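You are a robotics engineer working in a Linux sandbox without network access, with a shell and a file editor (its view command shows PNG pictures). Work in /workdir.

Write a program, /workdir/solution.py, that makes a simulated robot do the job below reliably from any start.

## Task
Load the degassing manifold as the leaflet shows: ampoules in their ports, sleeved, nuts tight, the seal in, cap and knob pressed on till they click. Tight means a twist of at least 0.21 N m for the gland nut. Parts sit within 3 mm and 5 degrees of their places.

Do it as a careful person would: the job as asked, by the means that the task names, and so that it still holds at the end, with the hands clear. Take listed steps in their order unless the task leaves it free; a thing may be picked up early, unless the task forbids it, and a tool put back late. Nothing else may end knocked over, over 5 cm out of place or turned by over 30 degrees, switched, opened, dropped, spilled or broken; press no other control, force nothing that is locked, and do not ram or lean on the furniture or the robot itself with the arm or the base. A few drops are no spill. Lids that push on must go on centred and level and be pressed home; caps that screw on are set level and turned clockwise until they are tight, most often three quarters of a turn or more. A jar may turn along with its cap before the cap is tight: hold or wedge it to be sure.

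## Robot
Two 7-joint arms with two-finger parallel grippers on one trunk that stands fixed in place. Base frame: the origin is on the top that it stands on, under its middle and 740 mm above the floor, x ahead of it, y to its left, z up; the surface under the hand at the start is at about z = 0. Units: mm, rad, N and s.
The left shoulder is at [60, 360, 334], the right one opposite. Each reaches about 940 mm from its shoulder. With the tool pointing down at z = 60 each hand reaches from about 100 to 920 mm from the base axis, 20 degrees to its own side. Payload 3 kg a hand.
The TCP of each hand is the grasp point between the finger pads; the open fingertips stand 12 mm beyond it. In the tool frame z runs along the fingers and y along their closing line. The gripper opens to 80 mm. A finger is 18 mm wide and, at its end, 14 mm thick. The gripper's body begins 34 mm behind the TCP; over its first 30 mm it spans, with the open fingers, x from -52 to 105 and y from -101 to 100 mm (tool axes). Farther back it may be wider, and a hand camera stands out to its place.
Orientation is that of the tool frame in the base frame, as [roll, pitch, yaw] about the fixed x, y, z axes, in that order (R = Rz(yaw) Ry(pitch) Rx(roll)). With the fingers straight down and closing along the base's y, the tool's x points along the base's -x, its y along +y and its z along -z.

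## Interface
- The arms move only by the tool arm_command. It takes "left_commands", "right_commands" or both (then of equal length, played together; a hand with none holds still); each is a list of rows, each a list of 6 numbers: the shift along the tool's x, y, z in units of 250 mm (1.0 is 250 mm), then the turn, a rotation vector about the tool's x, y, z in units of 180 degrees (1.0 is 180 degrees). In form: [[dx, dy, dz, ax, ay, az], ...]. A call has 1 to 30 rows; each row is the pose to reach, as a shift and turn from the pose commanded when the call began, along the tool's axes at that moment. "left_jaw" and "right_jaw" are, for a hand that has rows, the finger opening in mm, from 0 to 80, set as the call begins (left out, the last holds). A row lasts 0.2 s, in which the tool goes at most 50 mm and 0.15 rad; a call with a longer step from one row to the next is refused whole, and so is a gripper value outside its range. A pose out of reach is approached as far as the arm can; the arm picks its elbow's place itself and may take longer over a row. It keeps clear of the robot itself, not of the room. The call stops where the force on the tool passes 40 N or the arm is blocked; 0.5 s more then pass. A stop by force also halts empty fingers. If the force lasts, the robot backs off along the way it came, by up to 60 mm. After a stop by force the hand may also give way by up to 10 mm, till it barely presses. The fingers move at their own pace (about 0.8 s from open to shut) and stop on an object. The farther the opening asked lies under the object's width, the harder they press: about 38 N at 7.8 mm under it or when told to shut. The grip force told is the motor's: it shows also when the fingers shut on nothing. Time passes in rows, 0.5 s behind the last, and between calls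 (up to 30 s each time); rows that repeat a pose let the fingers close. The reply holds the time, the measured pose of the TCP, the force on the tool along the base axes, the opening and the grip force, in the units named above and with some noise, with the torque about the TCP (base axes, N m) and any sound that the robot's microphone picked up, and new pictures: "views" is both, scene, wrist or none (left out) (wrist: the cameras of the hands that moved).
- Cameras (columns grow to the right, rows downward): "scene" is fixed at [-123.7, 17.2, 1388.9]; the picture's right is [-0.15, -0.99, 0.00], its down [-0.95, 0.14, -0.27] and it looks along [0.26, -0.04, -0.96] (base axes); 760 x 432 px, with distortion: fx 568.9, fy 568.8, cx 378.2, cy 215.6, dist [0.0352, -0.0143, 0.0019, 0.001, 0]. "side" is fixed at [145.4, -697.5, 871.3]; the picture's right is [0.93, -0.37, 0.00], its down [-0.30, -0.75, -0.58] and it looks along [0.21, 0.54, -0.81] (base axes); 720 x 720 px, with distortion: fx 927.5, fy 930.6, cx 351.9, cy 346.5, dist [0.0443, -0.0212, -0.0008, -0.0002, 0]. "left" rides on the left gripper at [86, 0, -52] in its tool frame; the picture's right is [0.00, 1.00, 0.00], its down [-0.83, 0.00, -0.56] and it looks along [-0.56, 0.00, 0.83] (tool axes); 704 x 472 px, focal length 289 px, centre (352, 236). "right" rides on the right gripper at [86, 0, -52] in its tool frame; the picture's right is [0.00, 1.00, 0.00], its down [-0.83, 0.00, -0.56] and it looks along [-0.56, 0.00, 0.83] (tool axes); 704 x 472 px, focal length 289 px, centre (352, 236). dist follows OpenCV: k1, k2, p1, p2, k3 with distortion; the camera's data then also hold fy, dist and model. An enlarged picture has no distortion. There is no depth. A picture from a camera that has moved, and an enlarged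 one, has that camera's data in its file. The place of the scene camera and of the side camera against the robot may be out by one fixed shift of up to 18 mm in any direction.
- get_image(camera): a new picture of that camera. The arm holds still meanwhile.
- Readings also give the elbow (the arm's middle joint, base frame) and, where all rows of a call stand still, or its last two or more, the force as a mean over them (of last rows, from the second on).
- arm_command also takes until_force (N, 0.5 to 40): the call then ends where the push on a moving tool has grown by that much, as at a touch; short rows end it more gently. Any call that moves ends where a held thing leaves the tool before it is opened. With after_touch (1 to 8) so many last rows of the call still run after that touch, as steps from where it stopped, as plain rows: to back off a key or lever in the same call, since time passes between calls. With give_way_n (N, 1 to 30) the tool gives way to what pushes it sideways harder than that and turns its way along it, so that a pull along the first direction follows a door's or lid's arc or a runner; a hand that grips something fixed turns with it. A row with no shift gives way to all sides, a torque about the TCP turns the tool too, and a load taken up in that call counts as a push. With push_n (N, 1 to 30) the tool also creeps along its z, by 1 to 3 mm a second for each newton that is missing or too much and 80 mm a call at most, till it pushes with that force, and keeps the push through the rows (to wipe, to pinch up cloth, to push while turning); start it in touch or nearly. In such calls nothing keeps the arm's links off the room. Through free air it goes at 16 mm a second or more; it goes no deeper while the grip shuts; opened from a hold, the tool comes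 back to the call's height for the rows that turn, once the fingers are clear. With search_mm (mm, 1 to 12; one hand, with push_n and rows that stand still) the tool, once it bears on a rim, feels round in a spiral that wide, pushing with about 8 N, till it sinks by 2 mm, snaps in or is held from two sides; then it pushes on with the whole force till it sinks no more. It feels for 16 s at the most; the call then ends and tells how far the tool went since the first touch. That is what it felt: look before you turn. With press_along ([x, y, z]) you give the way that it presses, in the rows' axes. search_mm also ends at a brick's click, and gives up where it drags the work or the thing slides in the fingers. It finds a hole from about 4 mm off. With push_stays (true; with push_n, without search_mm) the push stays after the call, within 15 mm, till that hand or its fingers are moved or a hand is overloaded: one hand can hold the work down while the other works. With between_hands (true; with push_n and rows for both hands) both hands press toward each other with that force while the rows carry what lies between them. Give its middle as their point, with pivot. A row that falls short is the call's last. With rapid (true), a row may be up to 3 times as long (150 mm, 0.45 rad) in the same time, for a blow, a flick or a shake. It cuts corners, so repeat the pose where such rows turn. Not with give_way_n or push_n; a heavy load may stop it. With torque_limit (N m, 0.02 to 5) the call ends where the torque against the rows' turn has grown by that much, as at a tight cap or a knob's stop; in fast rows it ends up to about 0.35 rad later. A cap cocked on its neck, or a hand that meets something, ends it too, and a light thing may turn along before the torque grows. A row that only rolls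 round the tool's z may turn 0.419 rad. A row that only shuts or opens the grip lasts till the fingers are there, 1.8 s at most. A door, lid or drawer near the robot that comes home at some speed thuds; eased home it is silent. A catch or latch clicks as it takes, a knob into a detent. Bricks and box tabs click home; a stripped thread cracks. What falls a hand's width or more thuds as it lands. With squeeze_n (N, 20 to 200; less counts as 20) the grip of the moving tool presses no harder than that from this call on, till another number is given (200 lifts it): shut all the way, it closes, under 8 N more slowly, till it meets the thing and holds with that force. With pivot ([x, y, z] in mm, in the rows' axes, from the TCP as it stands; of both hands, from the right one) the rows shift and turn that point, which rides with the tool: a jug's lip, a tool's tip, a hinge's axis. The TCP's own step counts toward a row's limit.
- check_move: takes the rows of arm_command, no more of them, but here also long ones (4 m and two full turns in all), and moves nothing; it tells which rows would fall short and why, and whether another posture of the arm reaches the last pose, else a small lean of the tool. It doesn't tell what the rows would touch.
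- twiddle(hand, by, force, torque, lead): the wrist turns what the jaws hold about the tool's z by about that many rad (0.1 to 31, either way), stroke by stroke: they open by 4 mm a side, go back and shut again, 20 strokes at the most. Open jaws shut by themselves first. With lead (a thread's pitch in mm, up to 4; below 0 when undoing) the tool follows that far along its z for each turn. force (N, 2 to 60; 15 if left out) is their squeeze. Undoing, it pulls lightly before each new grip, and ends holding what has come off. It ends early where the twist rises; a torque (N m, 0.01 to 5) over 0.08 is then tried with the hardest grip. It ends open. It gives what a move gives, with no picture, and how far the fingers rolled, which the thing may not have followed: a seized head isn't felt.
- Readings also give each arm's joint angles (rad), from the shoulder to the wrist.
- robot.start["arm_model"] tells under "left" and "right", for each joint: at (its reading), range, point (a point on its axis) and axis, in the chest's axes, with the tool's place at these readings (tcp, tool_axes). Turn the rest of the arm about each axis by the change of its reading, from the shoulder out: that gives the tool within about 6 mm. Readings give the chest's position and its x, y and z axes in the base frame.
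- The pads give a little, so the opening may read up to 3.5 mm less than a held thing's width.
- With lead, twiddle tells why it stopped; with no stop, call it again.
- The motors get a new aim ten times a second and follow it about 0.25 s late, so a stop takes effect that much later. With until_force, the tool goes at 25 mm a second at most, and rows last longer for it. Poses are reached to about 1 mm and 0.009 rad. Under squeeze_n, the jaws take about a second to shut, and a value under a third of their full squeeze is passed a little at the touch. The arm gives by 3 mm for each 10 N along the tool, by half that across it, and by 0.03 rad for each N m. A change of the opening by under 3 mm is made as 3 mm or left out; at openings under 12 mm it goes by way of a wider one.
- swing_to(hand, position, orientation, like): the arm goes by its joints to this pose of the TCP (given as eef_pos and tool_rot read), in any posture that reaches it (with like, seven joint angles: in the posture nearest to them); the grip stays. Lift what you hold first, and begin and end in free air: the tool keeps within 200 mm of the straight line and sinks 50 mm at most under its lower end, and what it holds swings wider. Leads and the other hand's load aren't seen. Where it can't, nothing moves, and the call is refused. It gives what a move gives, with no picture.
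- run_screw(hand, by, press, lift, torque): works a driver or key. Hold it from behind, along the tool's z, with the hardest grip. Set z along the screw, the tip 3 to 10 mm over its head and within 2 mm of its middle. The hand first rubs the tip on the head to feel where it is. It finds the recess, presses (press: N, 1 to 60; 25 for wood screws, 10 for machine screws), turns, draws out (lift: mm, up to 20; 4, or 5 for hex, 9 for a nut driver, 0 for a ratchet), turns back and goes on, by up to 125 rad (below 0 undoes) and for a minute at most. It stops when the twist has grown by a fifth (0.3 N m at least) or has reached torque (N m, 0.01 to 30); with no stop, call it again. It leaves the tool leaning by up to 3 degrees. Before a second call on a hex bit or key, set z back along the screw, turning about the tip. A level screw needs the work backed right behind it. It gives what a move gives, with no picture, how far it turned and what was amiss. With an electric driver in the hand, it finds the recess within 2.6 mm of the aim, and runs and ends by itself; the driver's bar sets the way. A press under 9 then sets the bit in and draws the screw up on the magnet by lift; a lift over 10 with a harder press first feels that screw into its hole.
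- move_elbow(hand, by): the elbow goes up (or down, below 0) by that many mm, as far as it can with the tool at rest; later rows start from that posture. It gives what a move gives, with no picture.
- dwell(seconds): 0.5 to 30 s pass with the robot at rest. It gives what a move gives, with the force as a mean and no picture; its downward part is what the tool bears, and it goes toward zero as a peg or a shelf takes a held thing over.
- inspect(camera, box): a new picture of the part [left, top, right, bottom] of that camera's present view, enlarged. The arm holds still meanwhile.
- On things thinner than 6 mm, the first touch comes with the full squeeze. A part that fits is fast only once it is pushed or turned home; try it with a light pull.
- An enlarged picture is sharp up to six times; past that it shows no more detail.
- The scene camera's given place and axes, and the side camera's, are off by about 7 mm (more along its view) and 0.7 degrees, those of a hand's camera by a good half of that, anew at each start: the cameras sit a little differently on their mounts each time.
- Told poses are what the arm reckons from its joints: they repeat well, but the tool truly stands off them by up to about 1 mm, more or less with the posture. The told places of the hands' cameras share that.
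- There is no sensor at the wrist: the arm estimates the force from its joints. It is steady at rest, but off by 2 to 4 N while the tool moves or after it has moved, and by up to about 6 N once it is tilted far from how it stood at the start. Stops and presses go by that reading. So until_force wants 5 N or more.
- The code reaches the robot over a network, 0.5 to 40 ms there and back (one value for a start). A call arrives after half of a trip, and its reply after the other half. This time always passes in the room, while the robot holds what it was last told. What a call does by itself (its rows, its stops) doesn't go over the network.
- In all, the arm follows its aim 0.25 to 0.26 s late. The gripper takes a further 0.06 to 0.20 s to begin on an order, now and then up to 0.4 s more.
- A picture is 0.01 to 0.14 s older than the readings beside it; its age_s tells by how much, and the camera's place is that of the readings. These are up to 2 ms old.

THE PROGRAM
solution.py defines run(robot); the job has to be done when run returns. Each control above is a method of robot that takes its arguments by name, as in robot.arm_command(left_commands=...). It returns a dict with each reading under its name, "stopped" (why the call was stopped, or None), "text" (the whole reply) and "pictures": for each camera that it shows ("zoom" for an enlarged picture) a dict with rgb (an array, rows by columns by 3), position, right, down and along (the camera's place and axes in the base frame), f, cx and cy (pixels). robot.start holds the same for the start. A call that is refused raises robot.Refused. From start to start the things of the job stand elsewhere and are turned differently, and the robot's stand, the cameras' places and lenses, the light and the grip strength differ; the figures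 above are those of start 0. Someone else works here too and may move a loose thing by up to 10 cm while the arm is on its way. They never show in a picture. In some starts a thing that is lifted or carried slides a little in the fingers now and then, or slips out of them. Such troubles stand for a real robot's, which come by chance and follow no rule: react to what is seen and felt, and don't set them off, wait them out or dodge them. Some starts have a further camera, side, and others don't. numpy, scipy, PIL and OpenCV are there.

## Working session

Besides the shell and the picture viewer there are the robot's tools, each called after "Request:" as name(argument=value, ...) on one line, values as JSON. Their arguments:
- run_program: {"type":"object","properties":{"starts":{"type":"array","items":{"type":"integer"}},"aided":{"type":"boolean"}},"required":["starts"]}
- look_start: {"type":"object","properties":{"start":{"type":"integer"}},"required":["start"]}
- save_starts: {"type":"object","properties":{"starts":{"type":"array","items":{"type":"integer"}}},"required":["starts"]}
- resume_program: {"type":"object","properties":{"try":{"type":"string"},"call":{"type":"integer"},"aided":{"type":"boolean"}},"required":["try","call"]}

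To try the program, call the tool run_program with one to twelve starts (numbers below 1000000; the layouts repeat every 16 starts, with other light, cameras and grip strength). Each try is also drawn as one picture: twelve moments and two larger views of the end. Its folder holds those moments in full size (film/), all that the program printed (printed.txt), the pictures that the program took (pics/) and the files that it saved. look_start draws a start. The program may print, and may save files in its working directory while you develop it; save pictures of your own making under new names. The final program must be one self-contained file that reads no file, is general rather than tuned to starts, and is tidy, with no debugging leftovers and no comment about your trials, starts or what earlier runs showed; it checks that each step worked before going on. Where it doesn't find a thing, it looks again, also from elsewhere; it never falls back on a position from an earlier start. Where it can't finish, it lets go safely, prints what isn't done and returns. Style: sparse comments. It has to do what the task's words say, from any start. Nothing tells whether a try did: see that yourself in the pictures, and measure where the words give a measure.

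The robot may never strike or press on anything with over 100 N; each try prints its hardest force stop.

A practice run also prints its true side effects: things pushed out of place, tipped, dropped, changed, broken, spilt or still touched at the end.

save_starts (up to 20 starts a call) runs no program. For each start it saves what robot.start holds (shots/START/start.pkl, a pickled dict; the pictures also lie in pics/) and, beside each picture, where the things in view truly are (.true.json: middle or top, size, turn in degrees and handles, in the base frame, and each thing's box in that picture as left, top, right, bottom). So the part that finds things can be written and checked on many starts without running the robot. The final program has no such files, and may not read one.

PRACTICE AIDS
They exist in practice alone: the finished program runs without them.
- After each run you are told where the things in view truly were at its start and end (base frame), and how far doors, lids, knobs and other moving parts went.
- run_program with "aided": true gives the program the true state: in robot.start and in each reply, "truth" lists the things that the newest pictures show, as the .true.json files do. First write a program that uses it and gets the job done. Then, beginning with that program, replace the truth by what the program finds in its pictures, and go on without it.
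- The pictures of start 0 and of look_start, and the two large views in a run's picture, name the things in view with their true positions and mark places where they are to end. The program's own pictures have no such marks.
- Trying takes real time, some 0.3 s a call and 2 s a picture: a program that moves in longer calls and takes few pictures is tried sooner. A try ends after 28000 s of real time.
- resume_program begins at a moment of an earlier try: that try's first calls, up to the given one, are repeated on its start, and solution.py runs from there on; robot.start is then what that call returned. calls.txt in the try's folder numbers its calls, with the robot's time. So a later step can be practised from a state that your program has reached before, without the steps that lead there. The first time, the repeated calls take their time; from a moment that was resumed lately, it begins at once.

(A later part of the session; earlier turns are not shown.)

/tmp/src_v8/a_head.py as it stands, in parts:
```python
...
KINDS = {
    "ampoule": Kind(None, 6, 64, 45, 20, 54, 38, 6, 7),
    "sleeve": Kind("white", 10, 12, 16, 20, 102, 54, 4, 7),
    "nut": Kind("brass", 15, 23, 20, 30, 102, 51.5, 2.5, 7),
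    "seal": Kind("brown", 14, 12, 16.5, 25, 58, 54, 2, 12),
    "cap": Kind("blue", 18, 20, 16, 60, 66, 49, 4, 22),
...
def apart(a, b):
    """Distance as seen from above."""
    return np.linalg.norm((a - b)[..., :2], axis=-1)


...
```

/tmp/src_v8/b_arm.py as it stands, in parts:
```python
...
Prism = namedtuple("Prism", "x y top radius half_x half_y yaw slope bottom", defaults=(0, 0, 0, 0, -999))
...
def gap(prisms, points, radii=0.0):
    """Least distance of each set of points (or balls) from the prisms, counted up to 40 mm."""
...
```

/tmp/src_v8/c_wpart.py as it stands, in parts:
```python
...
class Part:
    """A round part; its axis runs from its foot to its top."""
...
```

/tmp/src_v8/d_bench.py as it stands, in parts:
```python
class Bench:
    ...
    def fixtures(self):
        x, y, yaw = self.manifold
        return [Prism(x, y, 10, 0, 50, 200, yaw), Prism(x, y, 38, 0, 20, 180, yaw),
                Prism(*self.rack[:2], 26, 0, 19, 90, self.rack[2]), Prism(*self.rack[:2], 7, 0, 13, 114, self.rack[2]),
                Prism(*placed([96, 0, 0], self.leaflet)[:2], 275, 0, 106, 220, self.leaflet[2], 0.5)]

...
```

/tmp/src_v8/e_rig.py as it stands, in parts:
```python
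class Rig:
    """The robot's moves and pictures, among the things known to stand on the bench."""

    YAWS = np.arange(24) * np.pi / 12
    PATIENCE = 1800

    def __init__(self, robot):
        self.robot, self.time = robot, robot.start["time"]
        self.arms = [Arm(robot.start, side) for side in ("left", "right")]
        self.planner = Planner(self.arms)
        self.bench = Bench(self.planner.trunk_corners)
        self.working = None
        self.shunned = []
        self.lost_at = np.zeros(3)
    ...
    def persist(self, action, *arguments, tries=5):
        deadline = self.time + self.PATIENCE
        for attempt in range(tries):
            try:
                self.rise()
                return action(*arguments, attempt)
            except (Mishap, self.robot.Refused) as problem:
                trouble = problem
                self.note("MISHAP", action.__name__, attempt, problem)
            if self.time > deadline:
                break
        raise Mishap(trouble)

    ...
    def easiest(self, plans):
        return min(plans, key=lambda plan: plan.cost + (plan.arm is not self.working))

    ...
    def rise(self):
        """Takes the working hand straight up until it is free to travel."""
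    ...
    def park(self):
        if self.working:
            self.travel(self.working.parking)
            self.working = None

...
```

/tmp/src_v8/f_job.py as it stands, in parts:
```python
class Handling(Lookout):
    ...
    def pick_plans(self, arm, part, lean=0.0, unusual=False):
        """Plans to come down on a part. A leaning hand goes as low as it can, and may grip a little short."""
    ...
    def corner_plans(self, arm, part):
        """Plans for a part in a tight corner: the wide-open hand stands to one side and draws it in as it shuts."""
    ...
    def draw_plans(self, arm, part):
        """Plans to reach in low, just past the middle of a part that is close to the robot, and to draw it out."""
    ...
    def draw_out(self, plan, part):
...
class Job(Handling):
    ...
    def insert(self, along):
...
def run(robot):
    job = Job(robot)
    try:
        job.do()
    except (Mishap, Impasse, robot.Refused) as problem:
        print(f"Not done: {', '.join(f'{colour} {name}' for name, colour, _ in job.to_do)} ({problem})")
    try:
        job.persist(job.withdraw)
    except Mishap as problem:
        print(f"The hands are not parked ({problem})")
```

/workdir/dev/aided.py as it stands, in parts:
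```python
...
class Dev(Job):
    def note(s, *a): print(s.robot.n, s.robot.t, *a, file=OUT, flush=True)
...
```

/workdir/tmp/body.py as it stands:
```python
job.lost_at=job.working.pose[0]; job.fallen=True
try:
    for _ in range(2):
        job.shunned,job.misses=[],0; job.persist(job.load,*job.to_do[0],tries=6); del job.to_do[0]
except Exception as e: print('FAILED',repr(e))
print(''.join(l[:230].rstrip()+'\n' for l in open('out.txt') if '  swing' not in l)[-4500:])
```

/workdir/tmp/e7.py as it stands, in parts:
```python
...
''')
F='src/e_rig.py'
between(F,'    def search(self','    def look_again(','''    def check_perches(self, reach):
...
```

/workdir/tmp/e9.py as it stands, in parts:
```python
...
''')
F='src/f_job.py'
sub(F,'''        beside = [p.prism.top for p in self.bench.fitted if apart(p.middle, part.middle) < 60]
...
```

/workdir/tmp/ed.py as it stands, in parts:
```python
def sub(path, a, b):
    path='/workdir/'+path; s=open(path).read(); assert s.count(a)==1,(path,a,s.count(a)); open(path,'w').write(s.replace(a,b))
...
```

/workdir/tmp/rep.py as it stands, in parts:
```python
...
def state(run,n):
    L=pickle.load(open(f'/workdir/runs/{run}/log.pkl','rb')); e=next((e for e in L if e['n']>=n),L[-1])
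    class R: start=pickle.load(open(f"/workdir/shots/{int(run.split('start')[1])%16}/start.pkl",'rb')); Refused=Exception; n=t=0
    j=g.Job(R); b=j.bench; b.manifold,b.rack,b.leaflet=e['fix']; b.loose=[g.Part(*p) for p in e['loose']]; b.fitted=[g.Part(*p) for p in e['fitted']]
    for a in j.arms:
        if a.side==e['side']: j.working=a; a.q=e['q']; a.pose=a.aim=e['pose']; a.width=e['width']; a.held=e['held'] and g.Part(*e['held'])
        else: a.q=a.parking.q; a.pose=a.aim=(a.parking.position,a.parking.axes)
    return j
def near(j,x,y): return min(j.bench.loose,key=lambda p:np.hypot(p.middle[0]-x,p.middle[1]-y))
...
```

View /workdir/runs/051_start242/film.png

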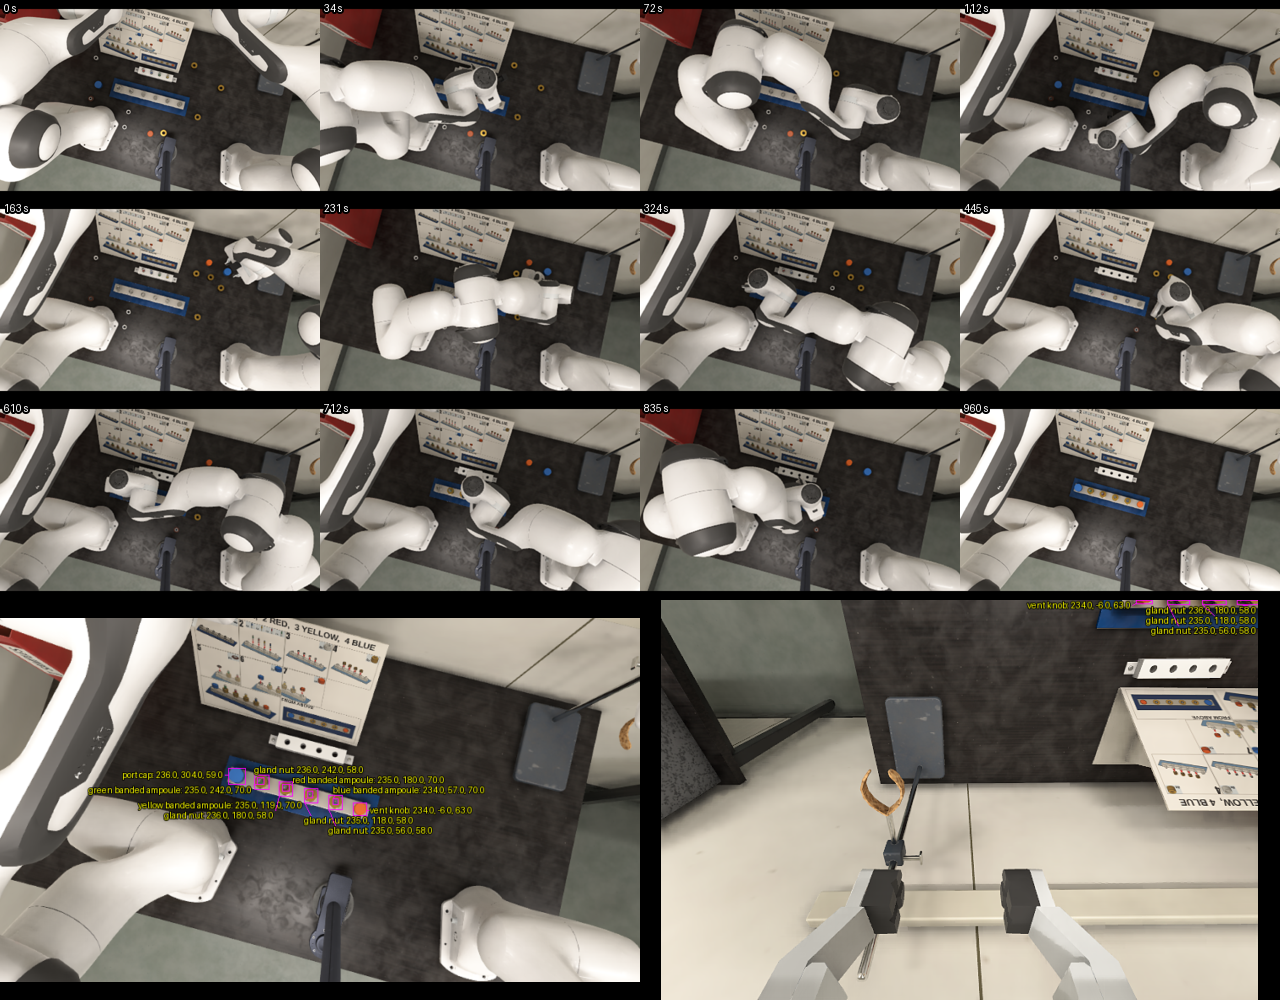

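```bash
cd /workdir && grep -A12 "load sleeve white 31 " runs/051_start242/out.txt | grep -v swing | cut -c1-230; echo; grep -B10 -A14 "met something on its" runs/051_start241/out.txt | grep -v swing| cut -c1-260; echo; grep -B10 -A14 "did not go home" runs/051_start240/out.txt | grep -v swing | cut -c1-260; echo; grep -h FORCE runs/051_*/out.txt | cut -c1-420
```

```text
269 414.4 == load sleeve white 31 0 cpu 66.5
273 418.8 approach <white sleeve [337.  -50.9   0. ] [0. 0. 1.]> <white sleeve [335.3 -50.7   0. ] [0. 0. 1.]> <right cost 3.1 at [335. -51.  71.] z [ 0.  0. -1.] y [-0.26  0.97  0.  ] open 36.0>
278 425.8 picked <white sleeve [-0.2 -0.  16. ] [ 0.  0. -1.]> 19.6
283 431.9 aim <white sleeve [-0.6 -0.2 16. ] [ 0.  0. -1.]> [235.27 149.31   0.  ] [ 0.33  0.37 -0.07]
286 438.2 seated [ 0.23  0.47 54.03] [-0.5, -0.5, 0.0] False
289 440.4 verify 0.6004801213741302
289 440.4 == load sleeve white -31 0 cpu 67.8

51 79.0 put <blue cap [411.3 -50.2   0. ] [0. 0. 1.]> <left cost 1.1 at [410. -54.  71.] z [ 0.18  0.66 -0.73] y [ 0.97 -0.26  0.  ] open 51.5>
51 79.0 free <brass nut [102.2 157.8   0. ] [0. 0. 1.]> <right cost 1.4 at [102. 158.  75.] z [ 0.  0. -1.] y [-0.5  -0.87  0.  ] open 46.0>
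56 89.3 approach <brass nut [102.2 157.8   0. ] [0. 0. 1.]> <brass nut [101.7 158.7   0. ] [0. 0. 1.]> <right cost 1.4 at [102. 159.  75.] z [ 0.  0. -1.] y [-0.5  -0.87  0.  ] open 46.0>
61 96.4 picked <brass nut [-0.   0.  19.9] [-0. -0. -1.]> 30.6
67 104.1 MISHAP clear_corners 0 the part met something on its way down
75 115.9 put <brass nut [111.3 174.8   0. ] [0. 0. 1.]> <right cost 1.4 at [111. 175.  75.] z [ 0.  0. -1.] y [-0.71 -0.71  0.  ] open 46.6>
75 115.9 free <white sleeve [257.7 407.    0. ] [0. 0. 1.]> <right cost 2.2 at [259. 406.  71.] z [-0.27  0.11 -0.96] y [0.38 0.92 0.  ] open 36.0>
79 125.0 approach <white sleeve [257.7 407.    0. ] [0. 0. 1.]> <white sleeve [257.7 405.5   0. ] [0. 0. 1.]> <right cost 2.2 at [259. 405.  71.] z [-0.27  0.11 -0.96] y [0.38 0.92 0.  ] open 36.0>
84 132.1 picked <white sleeve [-3.3  0.  15.2] [ 0.3  -0.   -0.96]> 19.9
92 146.6 put <white sleeve [161.3 124.8   0. ] [0. 0. 1.]> <right cost 0.8 at [162. 126.  71.] z [-0.21 -0.21 -0.96] y [-0.71  0.71  0.  ] open 35.9>
92 146.6 == load ampoule green 93 0 cpu 31.9
96 151.8 approach <green ampoule [406.7 129.1   0. ] [0. 0. 1.]> <green ampoule [407.4 128.3   0. ] [0. 0. 1.]> <right cost 1.3 at [407. 128. 100.] z [ 0.  0. -1.] y [-0.71  0.71  0.  ] open 28.0>

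533 710.7 verify 0.8250558842627943
533 710.7 == load knob orange -155 0 cpu 43.8
537 717.7 approach <orange knob [ 186.5 -142.8    0. ] [0. 0. 1.]> <orange knob [ 186.9 -142.9    0. ] [0. 0. 1.]> <left cost 2.3 at [ 187. -143.   71.] z [ 0.  0. -1.] y [0.26 0.97 0.  ] open 46.0>
542 724.1 picked <orange knob [-0.3 -0.  15.8] [ 0.  0. -1.]> 28.8
547 728.5 aim <orange knob [-0.4  0.  15.7] [-0.  0. -1.]> [286.17 -49.11  -0.  ] [ 0.07 -0.01 -0.19]
548 730.2 seated [ 0.27 -0.51 64.11] [-2.0, 1.7, 1.6] False
548 730.2 MISHAP load 0 the knob did not go home
549 731.3 == load knob orange -155 1 cpu 44.6
553 734.8 aim <orange knob [-0.3  0.  15.7] [-0.  0. -1.]> [285.95 -49.13  -0.  ] [ 0.23 -0.28 -0.26]
555 739.6 arm_command ['heard: snap']
555 739.6 seated [-0.17  0.22 53.54] [-2.2, 2.5, 0.8] True
558 741.6 verify 0.8919669902122
END

282 FORCE arm_command ['stopped in row 2 (left hand): the force on the tool passed its limit at 40 N (the readings are from after the stop); the commanded pose is now the measured one'] [285.8  43.5  72.1] [ 0.77  0.16  0.16  2.75 -0.1   0.24 -1.5 ] [-2.1  2.9 -0.1] goal 0
383 FORCE arm_command ['stopped in row 2 (left hand): the force on the tool passed its limit at 40 N (the readings are from after the stop); the commanded pose is now the measured one'] [335.1 -29.8  72.5] [ 0.75  0.32  0.18  2.46 -0.16  0.37 -1.93] [-0.7 -2.5  0.4] goal 0
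455 FORCE arm_command ['stopped in row 2 (left hand): the force on the tool passed its limit at 40 N (the readings are from after the stop); the commanded pose is now the measured one'] [335.   57.4  72.2] [ 0.76  0.19  0.07  2.68 -0.05  0.27 -1.26] [-1.9  1.8  0.6] goal 0
367 FORCE arm_command ['stopped in row 2 (right hand): the force on the tool passed its limit at 40 N (the readings are from after the stop); the commanded pose is now the measured one'] [ 335.6 -169.4   72.1] [-0.08  0.08  0.61  2.91 -0.28  0.17 -2.67] [-1.6 -2.1  3.5] goal 0
368 FORCE arm_command ['stopped in row 2 (right hand): the force on the tool passed its limit at 40 N (the readings are from after the stop); the commanded pose is now the measured one'] [ 335.8 -169.4   71.8] [-0.06  0.08  0.58  2.9  -0.27  0.17 -2.52] [-0.7 -0.8  4.1] goal 0
374 FORCE arm_command ['stopped in row 2 (right hand): the force on the tool passed its limit at 40 N (the readings are from after the stop); the commanded pose is now the measured one'] [ 335.7 -169.2   71. ] [ 0.25  0.07  0.32  2.91 -0.12  0.17 -0.54] [ 0.2  0.1 -1.5] goal 0
457 FORCE arm_command ['stopped in row 2 (left hand): the force on the tool passed its limit at 40 N (the readings are from after the stop); the commanded pose is now the measured one'] [ 334.4 -230.8   71.4] [ 1.46  0.71 -0.35  1.79  0.36  0.7   0.86] [-1.4  0.9  1.1] goal 0
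478 FORCE arm_command ['stopped in row 2 (right hand): the force on the tool passed its limit at 40 N (the readings are from after the stop); the commanded pose is now the measured one'] [286.  218.1  71. ] [ 1.23  0.6  -0.03  1.94  0.04  0.6  -0.8 ] [-0.2 -2.   2. ] goal 0
452 FORCE arm_command ['stopped in row 3 (left hand): the force on the tool passed its limit at 40 N (the readings are from after the stop); the commanded pose is now the measured one'] [336.6 154.3  70.3] [ 0.71  0.09 -0.06  2.88  0.04  0.17 -0.43] [-0.8  0.2 -0.5] goal 0
```

```bash
cd /workdir && cat dev/resume.py; cat > tmp/dr.py <<'E'
import sys; sys.path.insert(0,'/workdir/tmp')
from rep import *
for run,n,x,y in (('045_start66',180,164,384),('045_start82',150,7,250),('045_start138',282,128,264)):
    j=state(run,n); p=near(j,x,y); print(run,p)
    t=time.time()
    ch=[(l,a) for l in (*j.LEANS,*j.UTMOST_LEANS) for a in j.arms if j.pick_plans(a,p,l) or j.pick_plans(a,p,l,True)]
    print(' pick',ch,' corner',[len(j.corner_plans(a,p)) for a in j.arms],' draw',[j.draw_plans(a,p)[:2] for a in j.arms],round(time.time()-t))
E
python3 tmp/dr.py; ls tmp/*.py | tr '\n' ' '
```

```text
"""usage: resume.py RUN CALL body.py  -> solution.py that continues from that call with the bench as last logged; body uses `job`."""
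import sys,pickle,glob,base64,numpy as np
run,call,body=sys.argv[1],int(sys.argv[2]),open(sys.argv[3]).read()
L=pickle.load(open(f'/workdir/runs/{run}/log.pkl','rb')); e=next((e for e in L if e['n']>call),L[-1])
st=pickle.load(open(f"/workdir/shots/{int(run.split('start')[1])%16}/start.pkl",'rb'))
last={x['side']:x for x in L if x['n']<=e['n']}
state=dict(model=st['arm_model'],fix=e['fix'],loose=e['loose'],fitted=e['fitted'],arms={s:(x['mount'],x['cast']) for s,x in last.items()},step=e['step'],
           f={s:next(x['pic']['f'] for x in L if x['side']==s and x['by']=='calibrate') for s in last})
src=''.join(open(f).read() for f in sorted(glob.glob('/workdir/src/[a-z]_*.py')))+open('/workdir/dev/log.py').read()
src+=f'''
import base64
S=pickle.loads(base64.b64decode({base64.b64encode(pickle.dumps(state))!r}))
def run(robot):
    robot=Spy(robot); robot.start=dict(robot.start,arm_model=S['model'],pictures={{s:dict(rgb=np.zeros((472,704,3)),f=f) for s,f in S['f'].items()}})
    job=Job(robot); b=job.bench; b.manifold,b.rack,b.leaflet=S['fix']; b.loose=[Part(*p) for p in S['loose']]; b.fitted=[Part(*p) for p in S['fitted']]
    for a in job.arms:
        a.mount,a.cast=S['arms'][a.side]
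        if np.linalg.norm(a.pose[0]-a.parking.position)>30: job.working=a
    if S['step']: job.to_do=list(STEPS[STEPS.index(S['step'][0]):])
    try: body(job,robot)
    except Exception: print(traceback.format_exc()[-900:])
    pickle.dump(LOG,open('log.pkl','wb'))
def body(job,robot):
    b=job.bench; left,right=job.arms
'''+''.join('    '+l+'\n' for l in body.split('\n'))
open('/workdir/solution.py','w').write(src)
045_start66 <blue cap [164. 384.   0.] [0. 0. 1.]>
 pick []  corner [0, 0]  draw [[], []] 3
045_start82 <white sleeve [  6.7 249.5   0. ] [0. 0. 1.]>
 pick []  corner [0, 0]  draw [[], []] 4
045_start138 <white sleeve [127.7 263.3   0. ] [0. 0. 1.]>
 pick []  corner [25, 7]  draw [[], []] 3
tmp/b1.py tmp/b2.py tmp/body.py tmp/d1.py tmp/dbg.py tmp/dr.py tmp/dr1.py tmp/dr2.py tmp/dr3.py tmp/dr4.py tmp/dr5.py tmp/drift.py tmp/dz.py tmp/dz2.py tmp/dz3.py tmp/dz4.py tmp/dz5.py tmp/dz6.py tmp/e1.py tmp/e2.py tmp/e3.py tmp/e4.py tmp/e5.py tmp/e6.py tmp/e7.py tmp/e8.py tmp/e9.py tmp/ed.py tmp/flip.py tmp/g1.py tmp/g2.py tmp/g3.py tmp/hs.py tmp/inh.py tmp/k1.py tmp/ko.py tmp/ko2.py tmp/lint.py tmp/ly.py tmp/ly2.py tmp/m1.py tmp/m2.py tmp/m3.py tmp/own.py tmp/p1.py tmp/p2.py tmp/p3.py tmp/p4.py tmp/ph.py tmp/ph2.py tmp/ph3.py tmp/pl.py tmp/r2.py tmp/rad.py tmp/rep.py tmp/rep66.py tmp/slips.py tmp/sw.py tmp/sw2.py tmp/sw3.py tmp/truth.py tmp/v1.py tmp/v10.py tmp/v11.py tmp/v12.py tmp/v12b.py tmp/v13.py tmp/v14.py tmp/v15.py tmp/v2.py tmp/v3.py tmp/v4.py tmp/v45.py tmp/v5.py tmp/v6.py tmp/v7.py tmp/v8.py tmp/v9.py tmp/wb.py tmp/win.py 
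```

```bash
cd /workdir && cat > tmp/dr6.py <<'E'
import sys; sys.path.insert(0,'/workdir/tmp')
from rep import *
from multiprocessing import Pool
def f(a):
    kind,r,ang=a
    j=J; b=j.bench; spot=np.array([60+r*np.cos(ang),360+r*np.sin(ang),0])
    p=g.Part(kind,g.KINDS[kind].colour,spot,g.UP); b.loose=[p]
    if g.gap(b.fixtures()+[g.Prism(-16,360,30,0,84,98)],spot[None]+2*g.UP)<g.KINDS[kind].radius: return '#'
    if any(j.pick_plans(a,p,l) or j.pick_plans(a,p,l,True) for l in (0,.9,.95,.6,-.45) for a in j.arms): return 'p'
    if any(j.corner_plans(a,p) for a in j.arms): return 'c'
    if any(j.draw_plans(a,p) for a in j.arms): return 'D'
    return '.'
J=state(sys.argv[1],20); print(J.bench.manifold)
angs=np.radians(np.arange(-120,91,30))
with Pool(2) as P:
  for kind in ('sleeve','cap'):
    for r in (100,105,110,115,120,125,130):
        print(kind,r,' '.join(P.map(f,[(kind,r,a) for a in angs])),flush=True)
E
OMP_NUM_THREADS=1 timeout 550 python3 tmp/dr6.py 051_start249
```

```text
[286.12 249.73  -0.  ]
sleeve 100 # # . . . . . #
sleeve 105 # # . . . . . #
sleeve 110 # D D . . . D D
sleeve 115 # p p c . p p p
sleeve 120 # p p c . p p p
sleeve 125 . p p c . c p p
sleeve 130 p p p c . p p p
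cap 100 # # D . . . D #
cap 105 # # D . . . D #
cap 110 # # D . . . D #
cap 115 # # p c . p p #
cap 120 # p p c . p p p
cap 125 # p p c . c p p
cap 130 # p p c . c p p
```

```bash
cd /workdir && grep -h "survey" runs/051_start249/out.txt runs/051_start250/out.txt | cut -c1-60; cat > tmp/body.py <<'E'
todo=[p for p in b.loose if p.kind!='ampoule' and apart(p.middle,left.shoulder)<150]
for p in todo:
    for k in range(2):
        p=min(b.loose,key=lambda q:apart(q.middle,p.middle))
        choices=[plan for arm in job.arms for plan in job.draw_plans(arm,p)]
        job.note('draw',p,len(choices),choices and job.easiest(choices))
        if not choices: break
        try:
            job.rise(); job.draw_out(job.easiest(choices),p)
        except Mishap as e: job.note('MISHAP',e)
        job.note('after',[q for q in b.loose if apart(q.middle,p.middle)<60])
job.rise(); job.park()
E
python3 dev/resume.py 051_start250 $(grep -h survey runs/051_start250/out.txt | cut -d' ' -f1) tmp/body.py
```

```text
35 42.7 survey [286.1  249.83   0.  ] [405.96 250.25  -0.02]
44 65.5 survey [236.49 200.18  -0.  ] [356.42 197.7   -0.01]
```

Request:
resume_program(try="051_start250", call=44)

```text
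start 250: the program ran to its end; ended at 133 s after 40 calls; force stops 0; side effects: none; picture: runs/052_start250/film.png
truly, at the start (base frame, mm): green banded ampoule middle [356.0, 179.0, 32.0], turned -90.0 degrees; seal sleeve middle [97.0, 222.0, 6.0], turned 103.0 degrees; red banded ampoule middle [356.0, 263.0, 32.0], turned -90.0 degrees; seal sleeve middle [357.0, 529.0, 6.0], turned 45.0 degrees; yellow banded ampoule middle [356.0, 137.0, 32.0], turned -90.0 degrees; seal sleeve middle [410.0, 415.0, 6.0], turned -24.0 degrees; blue banded ampoule middle [356.0, 221.0, 32.0], turned -90.0 degrees; seal sleeve middle [129.0, 264.0, 6.0], turned -39.0 degrees; port seal middle [153.0, 465.0, 6.0], turned -37.0 degrees; gland nut middle [33.0, -153.0, 12.0], turned -130.0 degrees; gland nut middle [346.0, -84.0, 12.0], turned -67.0 degrees; gland nut middle [186.0, -193.0, 12.0], turned -111.0 degrees; gland nut middle [233.0, -100.0, 12.0], turned 61.0 degrees; port cap middle [419.0, 561.0, 10.0], turned -22.0 degrees; vent knob middle [127.0, 139.0, 9.0], turned -38.0 degrees; manifold leaflet middle [517.0, 115.0, 133.0], turned -94.0 degrees
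truly, at the end (base frame, mm): green banded ampoule middle [356.0, 179.0, 32.0], turned -90.0 degrees; seal sleeve middle [94.0, 173.0, 6.0], turned 103.0 degrees; red banded ampoule middle [356.0, 263.0, 32.0], turned -90.0 degrees; seal sleeve middle [357.0, 529.0, 6.0], turned 45.0 degrees; yellow banded ampoule middle [356.0, 137.0, 32.0], turned -90.0 degrees; seal sleeve middle [410.0, 415.0, 6.0], turned -24.0 degrees; blue banded ampoule middle [356.0, 221.0, 32.0], turned -90.0 degrees; seal sleeve middle [129.0, 264.0, 6.0], turned -39.0 degrees; port seal middle [135.0, 448.0, 6.0], turned -122.0 degrees; gland nut middle [33.0, -153.0, 12.0], turned -130.0 degrees; gland nut middle [346.0, -84.0, 12.0], turned -67.0 degrees; gland nut middle [186.0, -193.0, 12.0], turned -111.0 degrees; gland nut middle [233.0, -100.0, 12.0], turned 61.0 degrees; port cap middle [419.0, 561.0, 10.0], turned -22.0 degrees; vent knob middle [127.0, 139.0, 9.0], turned -38.0 degrees
```

```bash
cd /workdir && grep -v swing runs/052_start250/out.txt | cut -c1-300
```

```text
0 0 draw <white sleeve [128.4 263.9   0. ] [0. 0. 1.]> 0 []
0 0 draw <brown seal [153.3 464.7   0. ] [0. 0. 1.]> 6 <left cost 4.0 at [176. 488.  73.] z [-0.58 -0.58 -0.58] y [-0.71  0.71  0.  ] open 40.0>
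4 74.8 approach <brown seal [153.3 464.7   0. ] [0. 0. 1.]> <brown seal [154.2 464.9   0. ] [0. 0. 1.]> <left cost 4.0 at [177. 488.  73.] z [-0.58 -0.58 -0.58] y [-0.71  0.71  0.  ] open 40.0>
7 80.2 in [ 0.16  0.16 -0.3 ]
8 81.3 arm_command ['stopped in row 1 (left hand): the held thing left the tool; the comman']
11 85.7 MISHAP the left arm was held up
11 85.7 after [<brown seal [154.2 464.9   0. ] [0. 0. 1.]>]
11 85.7 draw <brown seal [154.2 464.9   0. ] [0. 0. 1.]> 6 <left cost 3.8 at [176. 489.  73.] z [-0.54 -0.61 -0.58] y [-0.75  0.66  0.  ] open 40.0>
14 91.3 MISHAP the seal has been moved
14 91.3 after [<brown seal [135.1 448.5   0. ] [0. 0. 1.]>]
14 91.3 draw <white sleeve [ 96.  221.7   0. ] [0. 0. 1.]> 6 <left cost 5.6 at [ 94. 189.  73.] z [ 0.05  0.81 -0.58] y [ 1.   -0.07  0.  ] open 32.0>
18 99.7 approach <white sleeve [ 96.  221.7   0. ] [0. 0. 1.]> <white sleeve [ 96.1 221.3   0. ] [0. 0. 1.]> <left cost 5.6 at [ 94. 189.  73.] z [ 0.05  0.81 -0.58] y [ 1.   -0.07  0.  ] open 32.0>
21 105.1 in [-0.37 -0.5  -0.4 ]
23 107.2 pinched 19.8
27 111.3 after [<white sleeve [128.6 262.7   0. ] [0. 0. 1.]>, <white sleeve [ 93.2 197.    0. ] [0. 0. 1.]>]
27 111.3 draw <white sleeve [ 93.2 197.    0. ] [0. 0. 1.]> 2 <left cost 5.3 at [ 93. 166.  76.] z [ 0.    0.84 -0.54] y [ 1. -0.  0.] open 56.0>
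30 116.7 approach <white sleeve [ 93.2 197.    0. ] [0. 0. 1.]> <white sleeve [ 93.8 196.9   0. ] [0. 0. 1.]> <left cost 5.3 at [ 94. 166.  76.] z [ 0.    0.84 -0.54] y [ 1. -0.  0.] open 56.0>
33 122.2 in [-0.15  0.08 -0.08]
35 125.3 pinched 19.8
39 129.7 after [<white sleeve [ 93.3 172.8   0. ] [0. 0. 1.]>]
```

```bash
cd /workdir && cat > tmp/e1.py <<'E'
from ed import *
sub('src/e_rig.py','''    PATIENCE = 1800
''','''    STEP_SECONDS = 1800
''')
sub('src/e_rig.py','self.time + self.PATIENCE','self.time + self.STEP_SECONDS')
sub('src/f_job.py','except (Mishap, Impasse, robot.Refused) as problem:','except Exception as problem:')
E
cd tmp && python3 e1.py && cd .. && bash dev/build.sh && python3 tmp/lint.py && bash dev/build.sh log
```

```text
1728 solution.py
unused def run
unused var withdraw attempt
1791 solution.py
```

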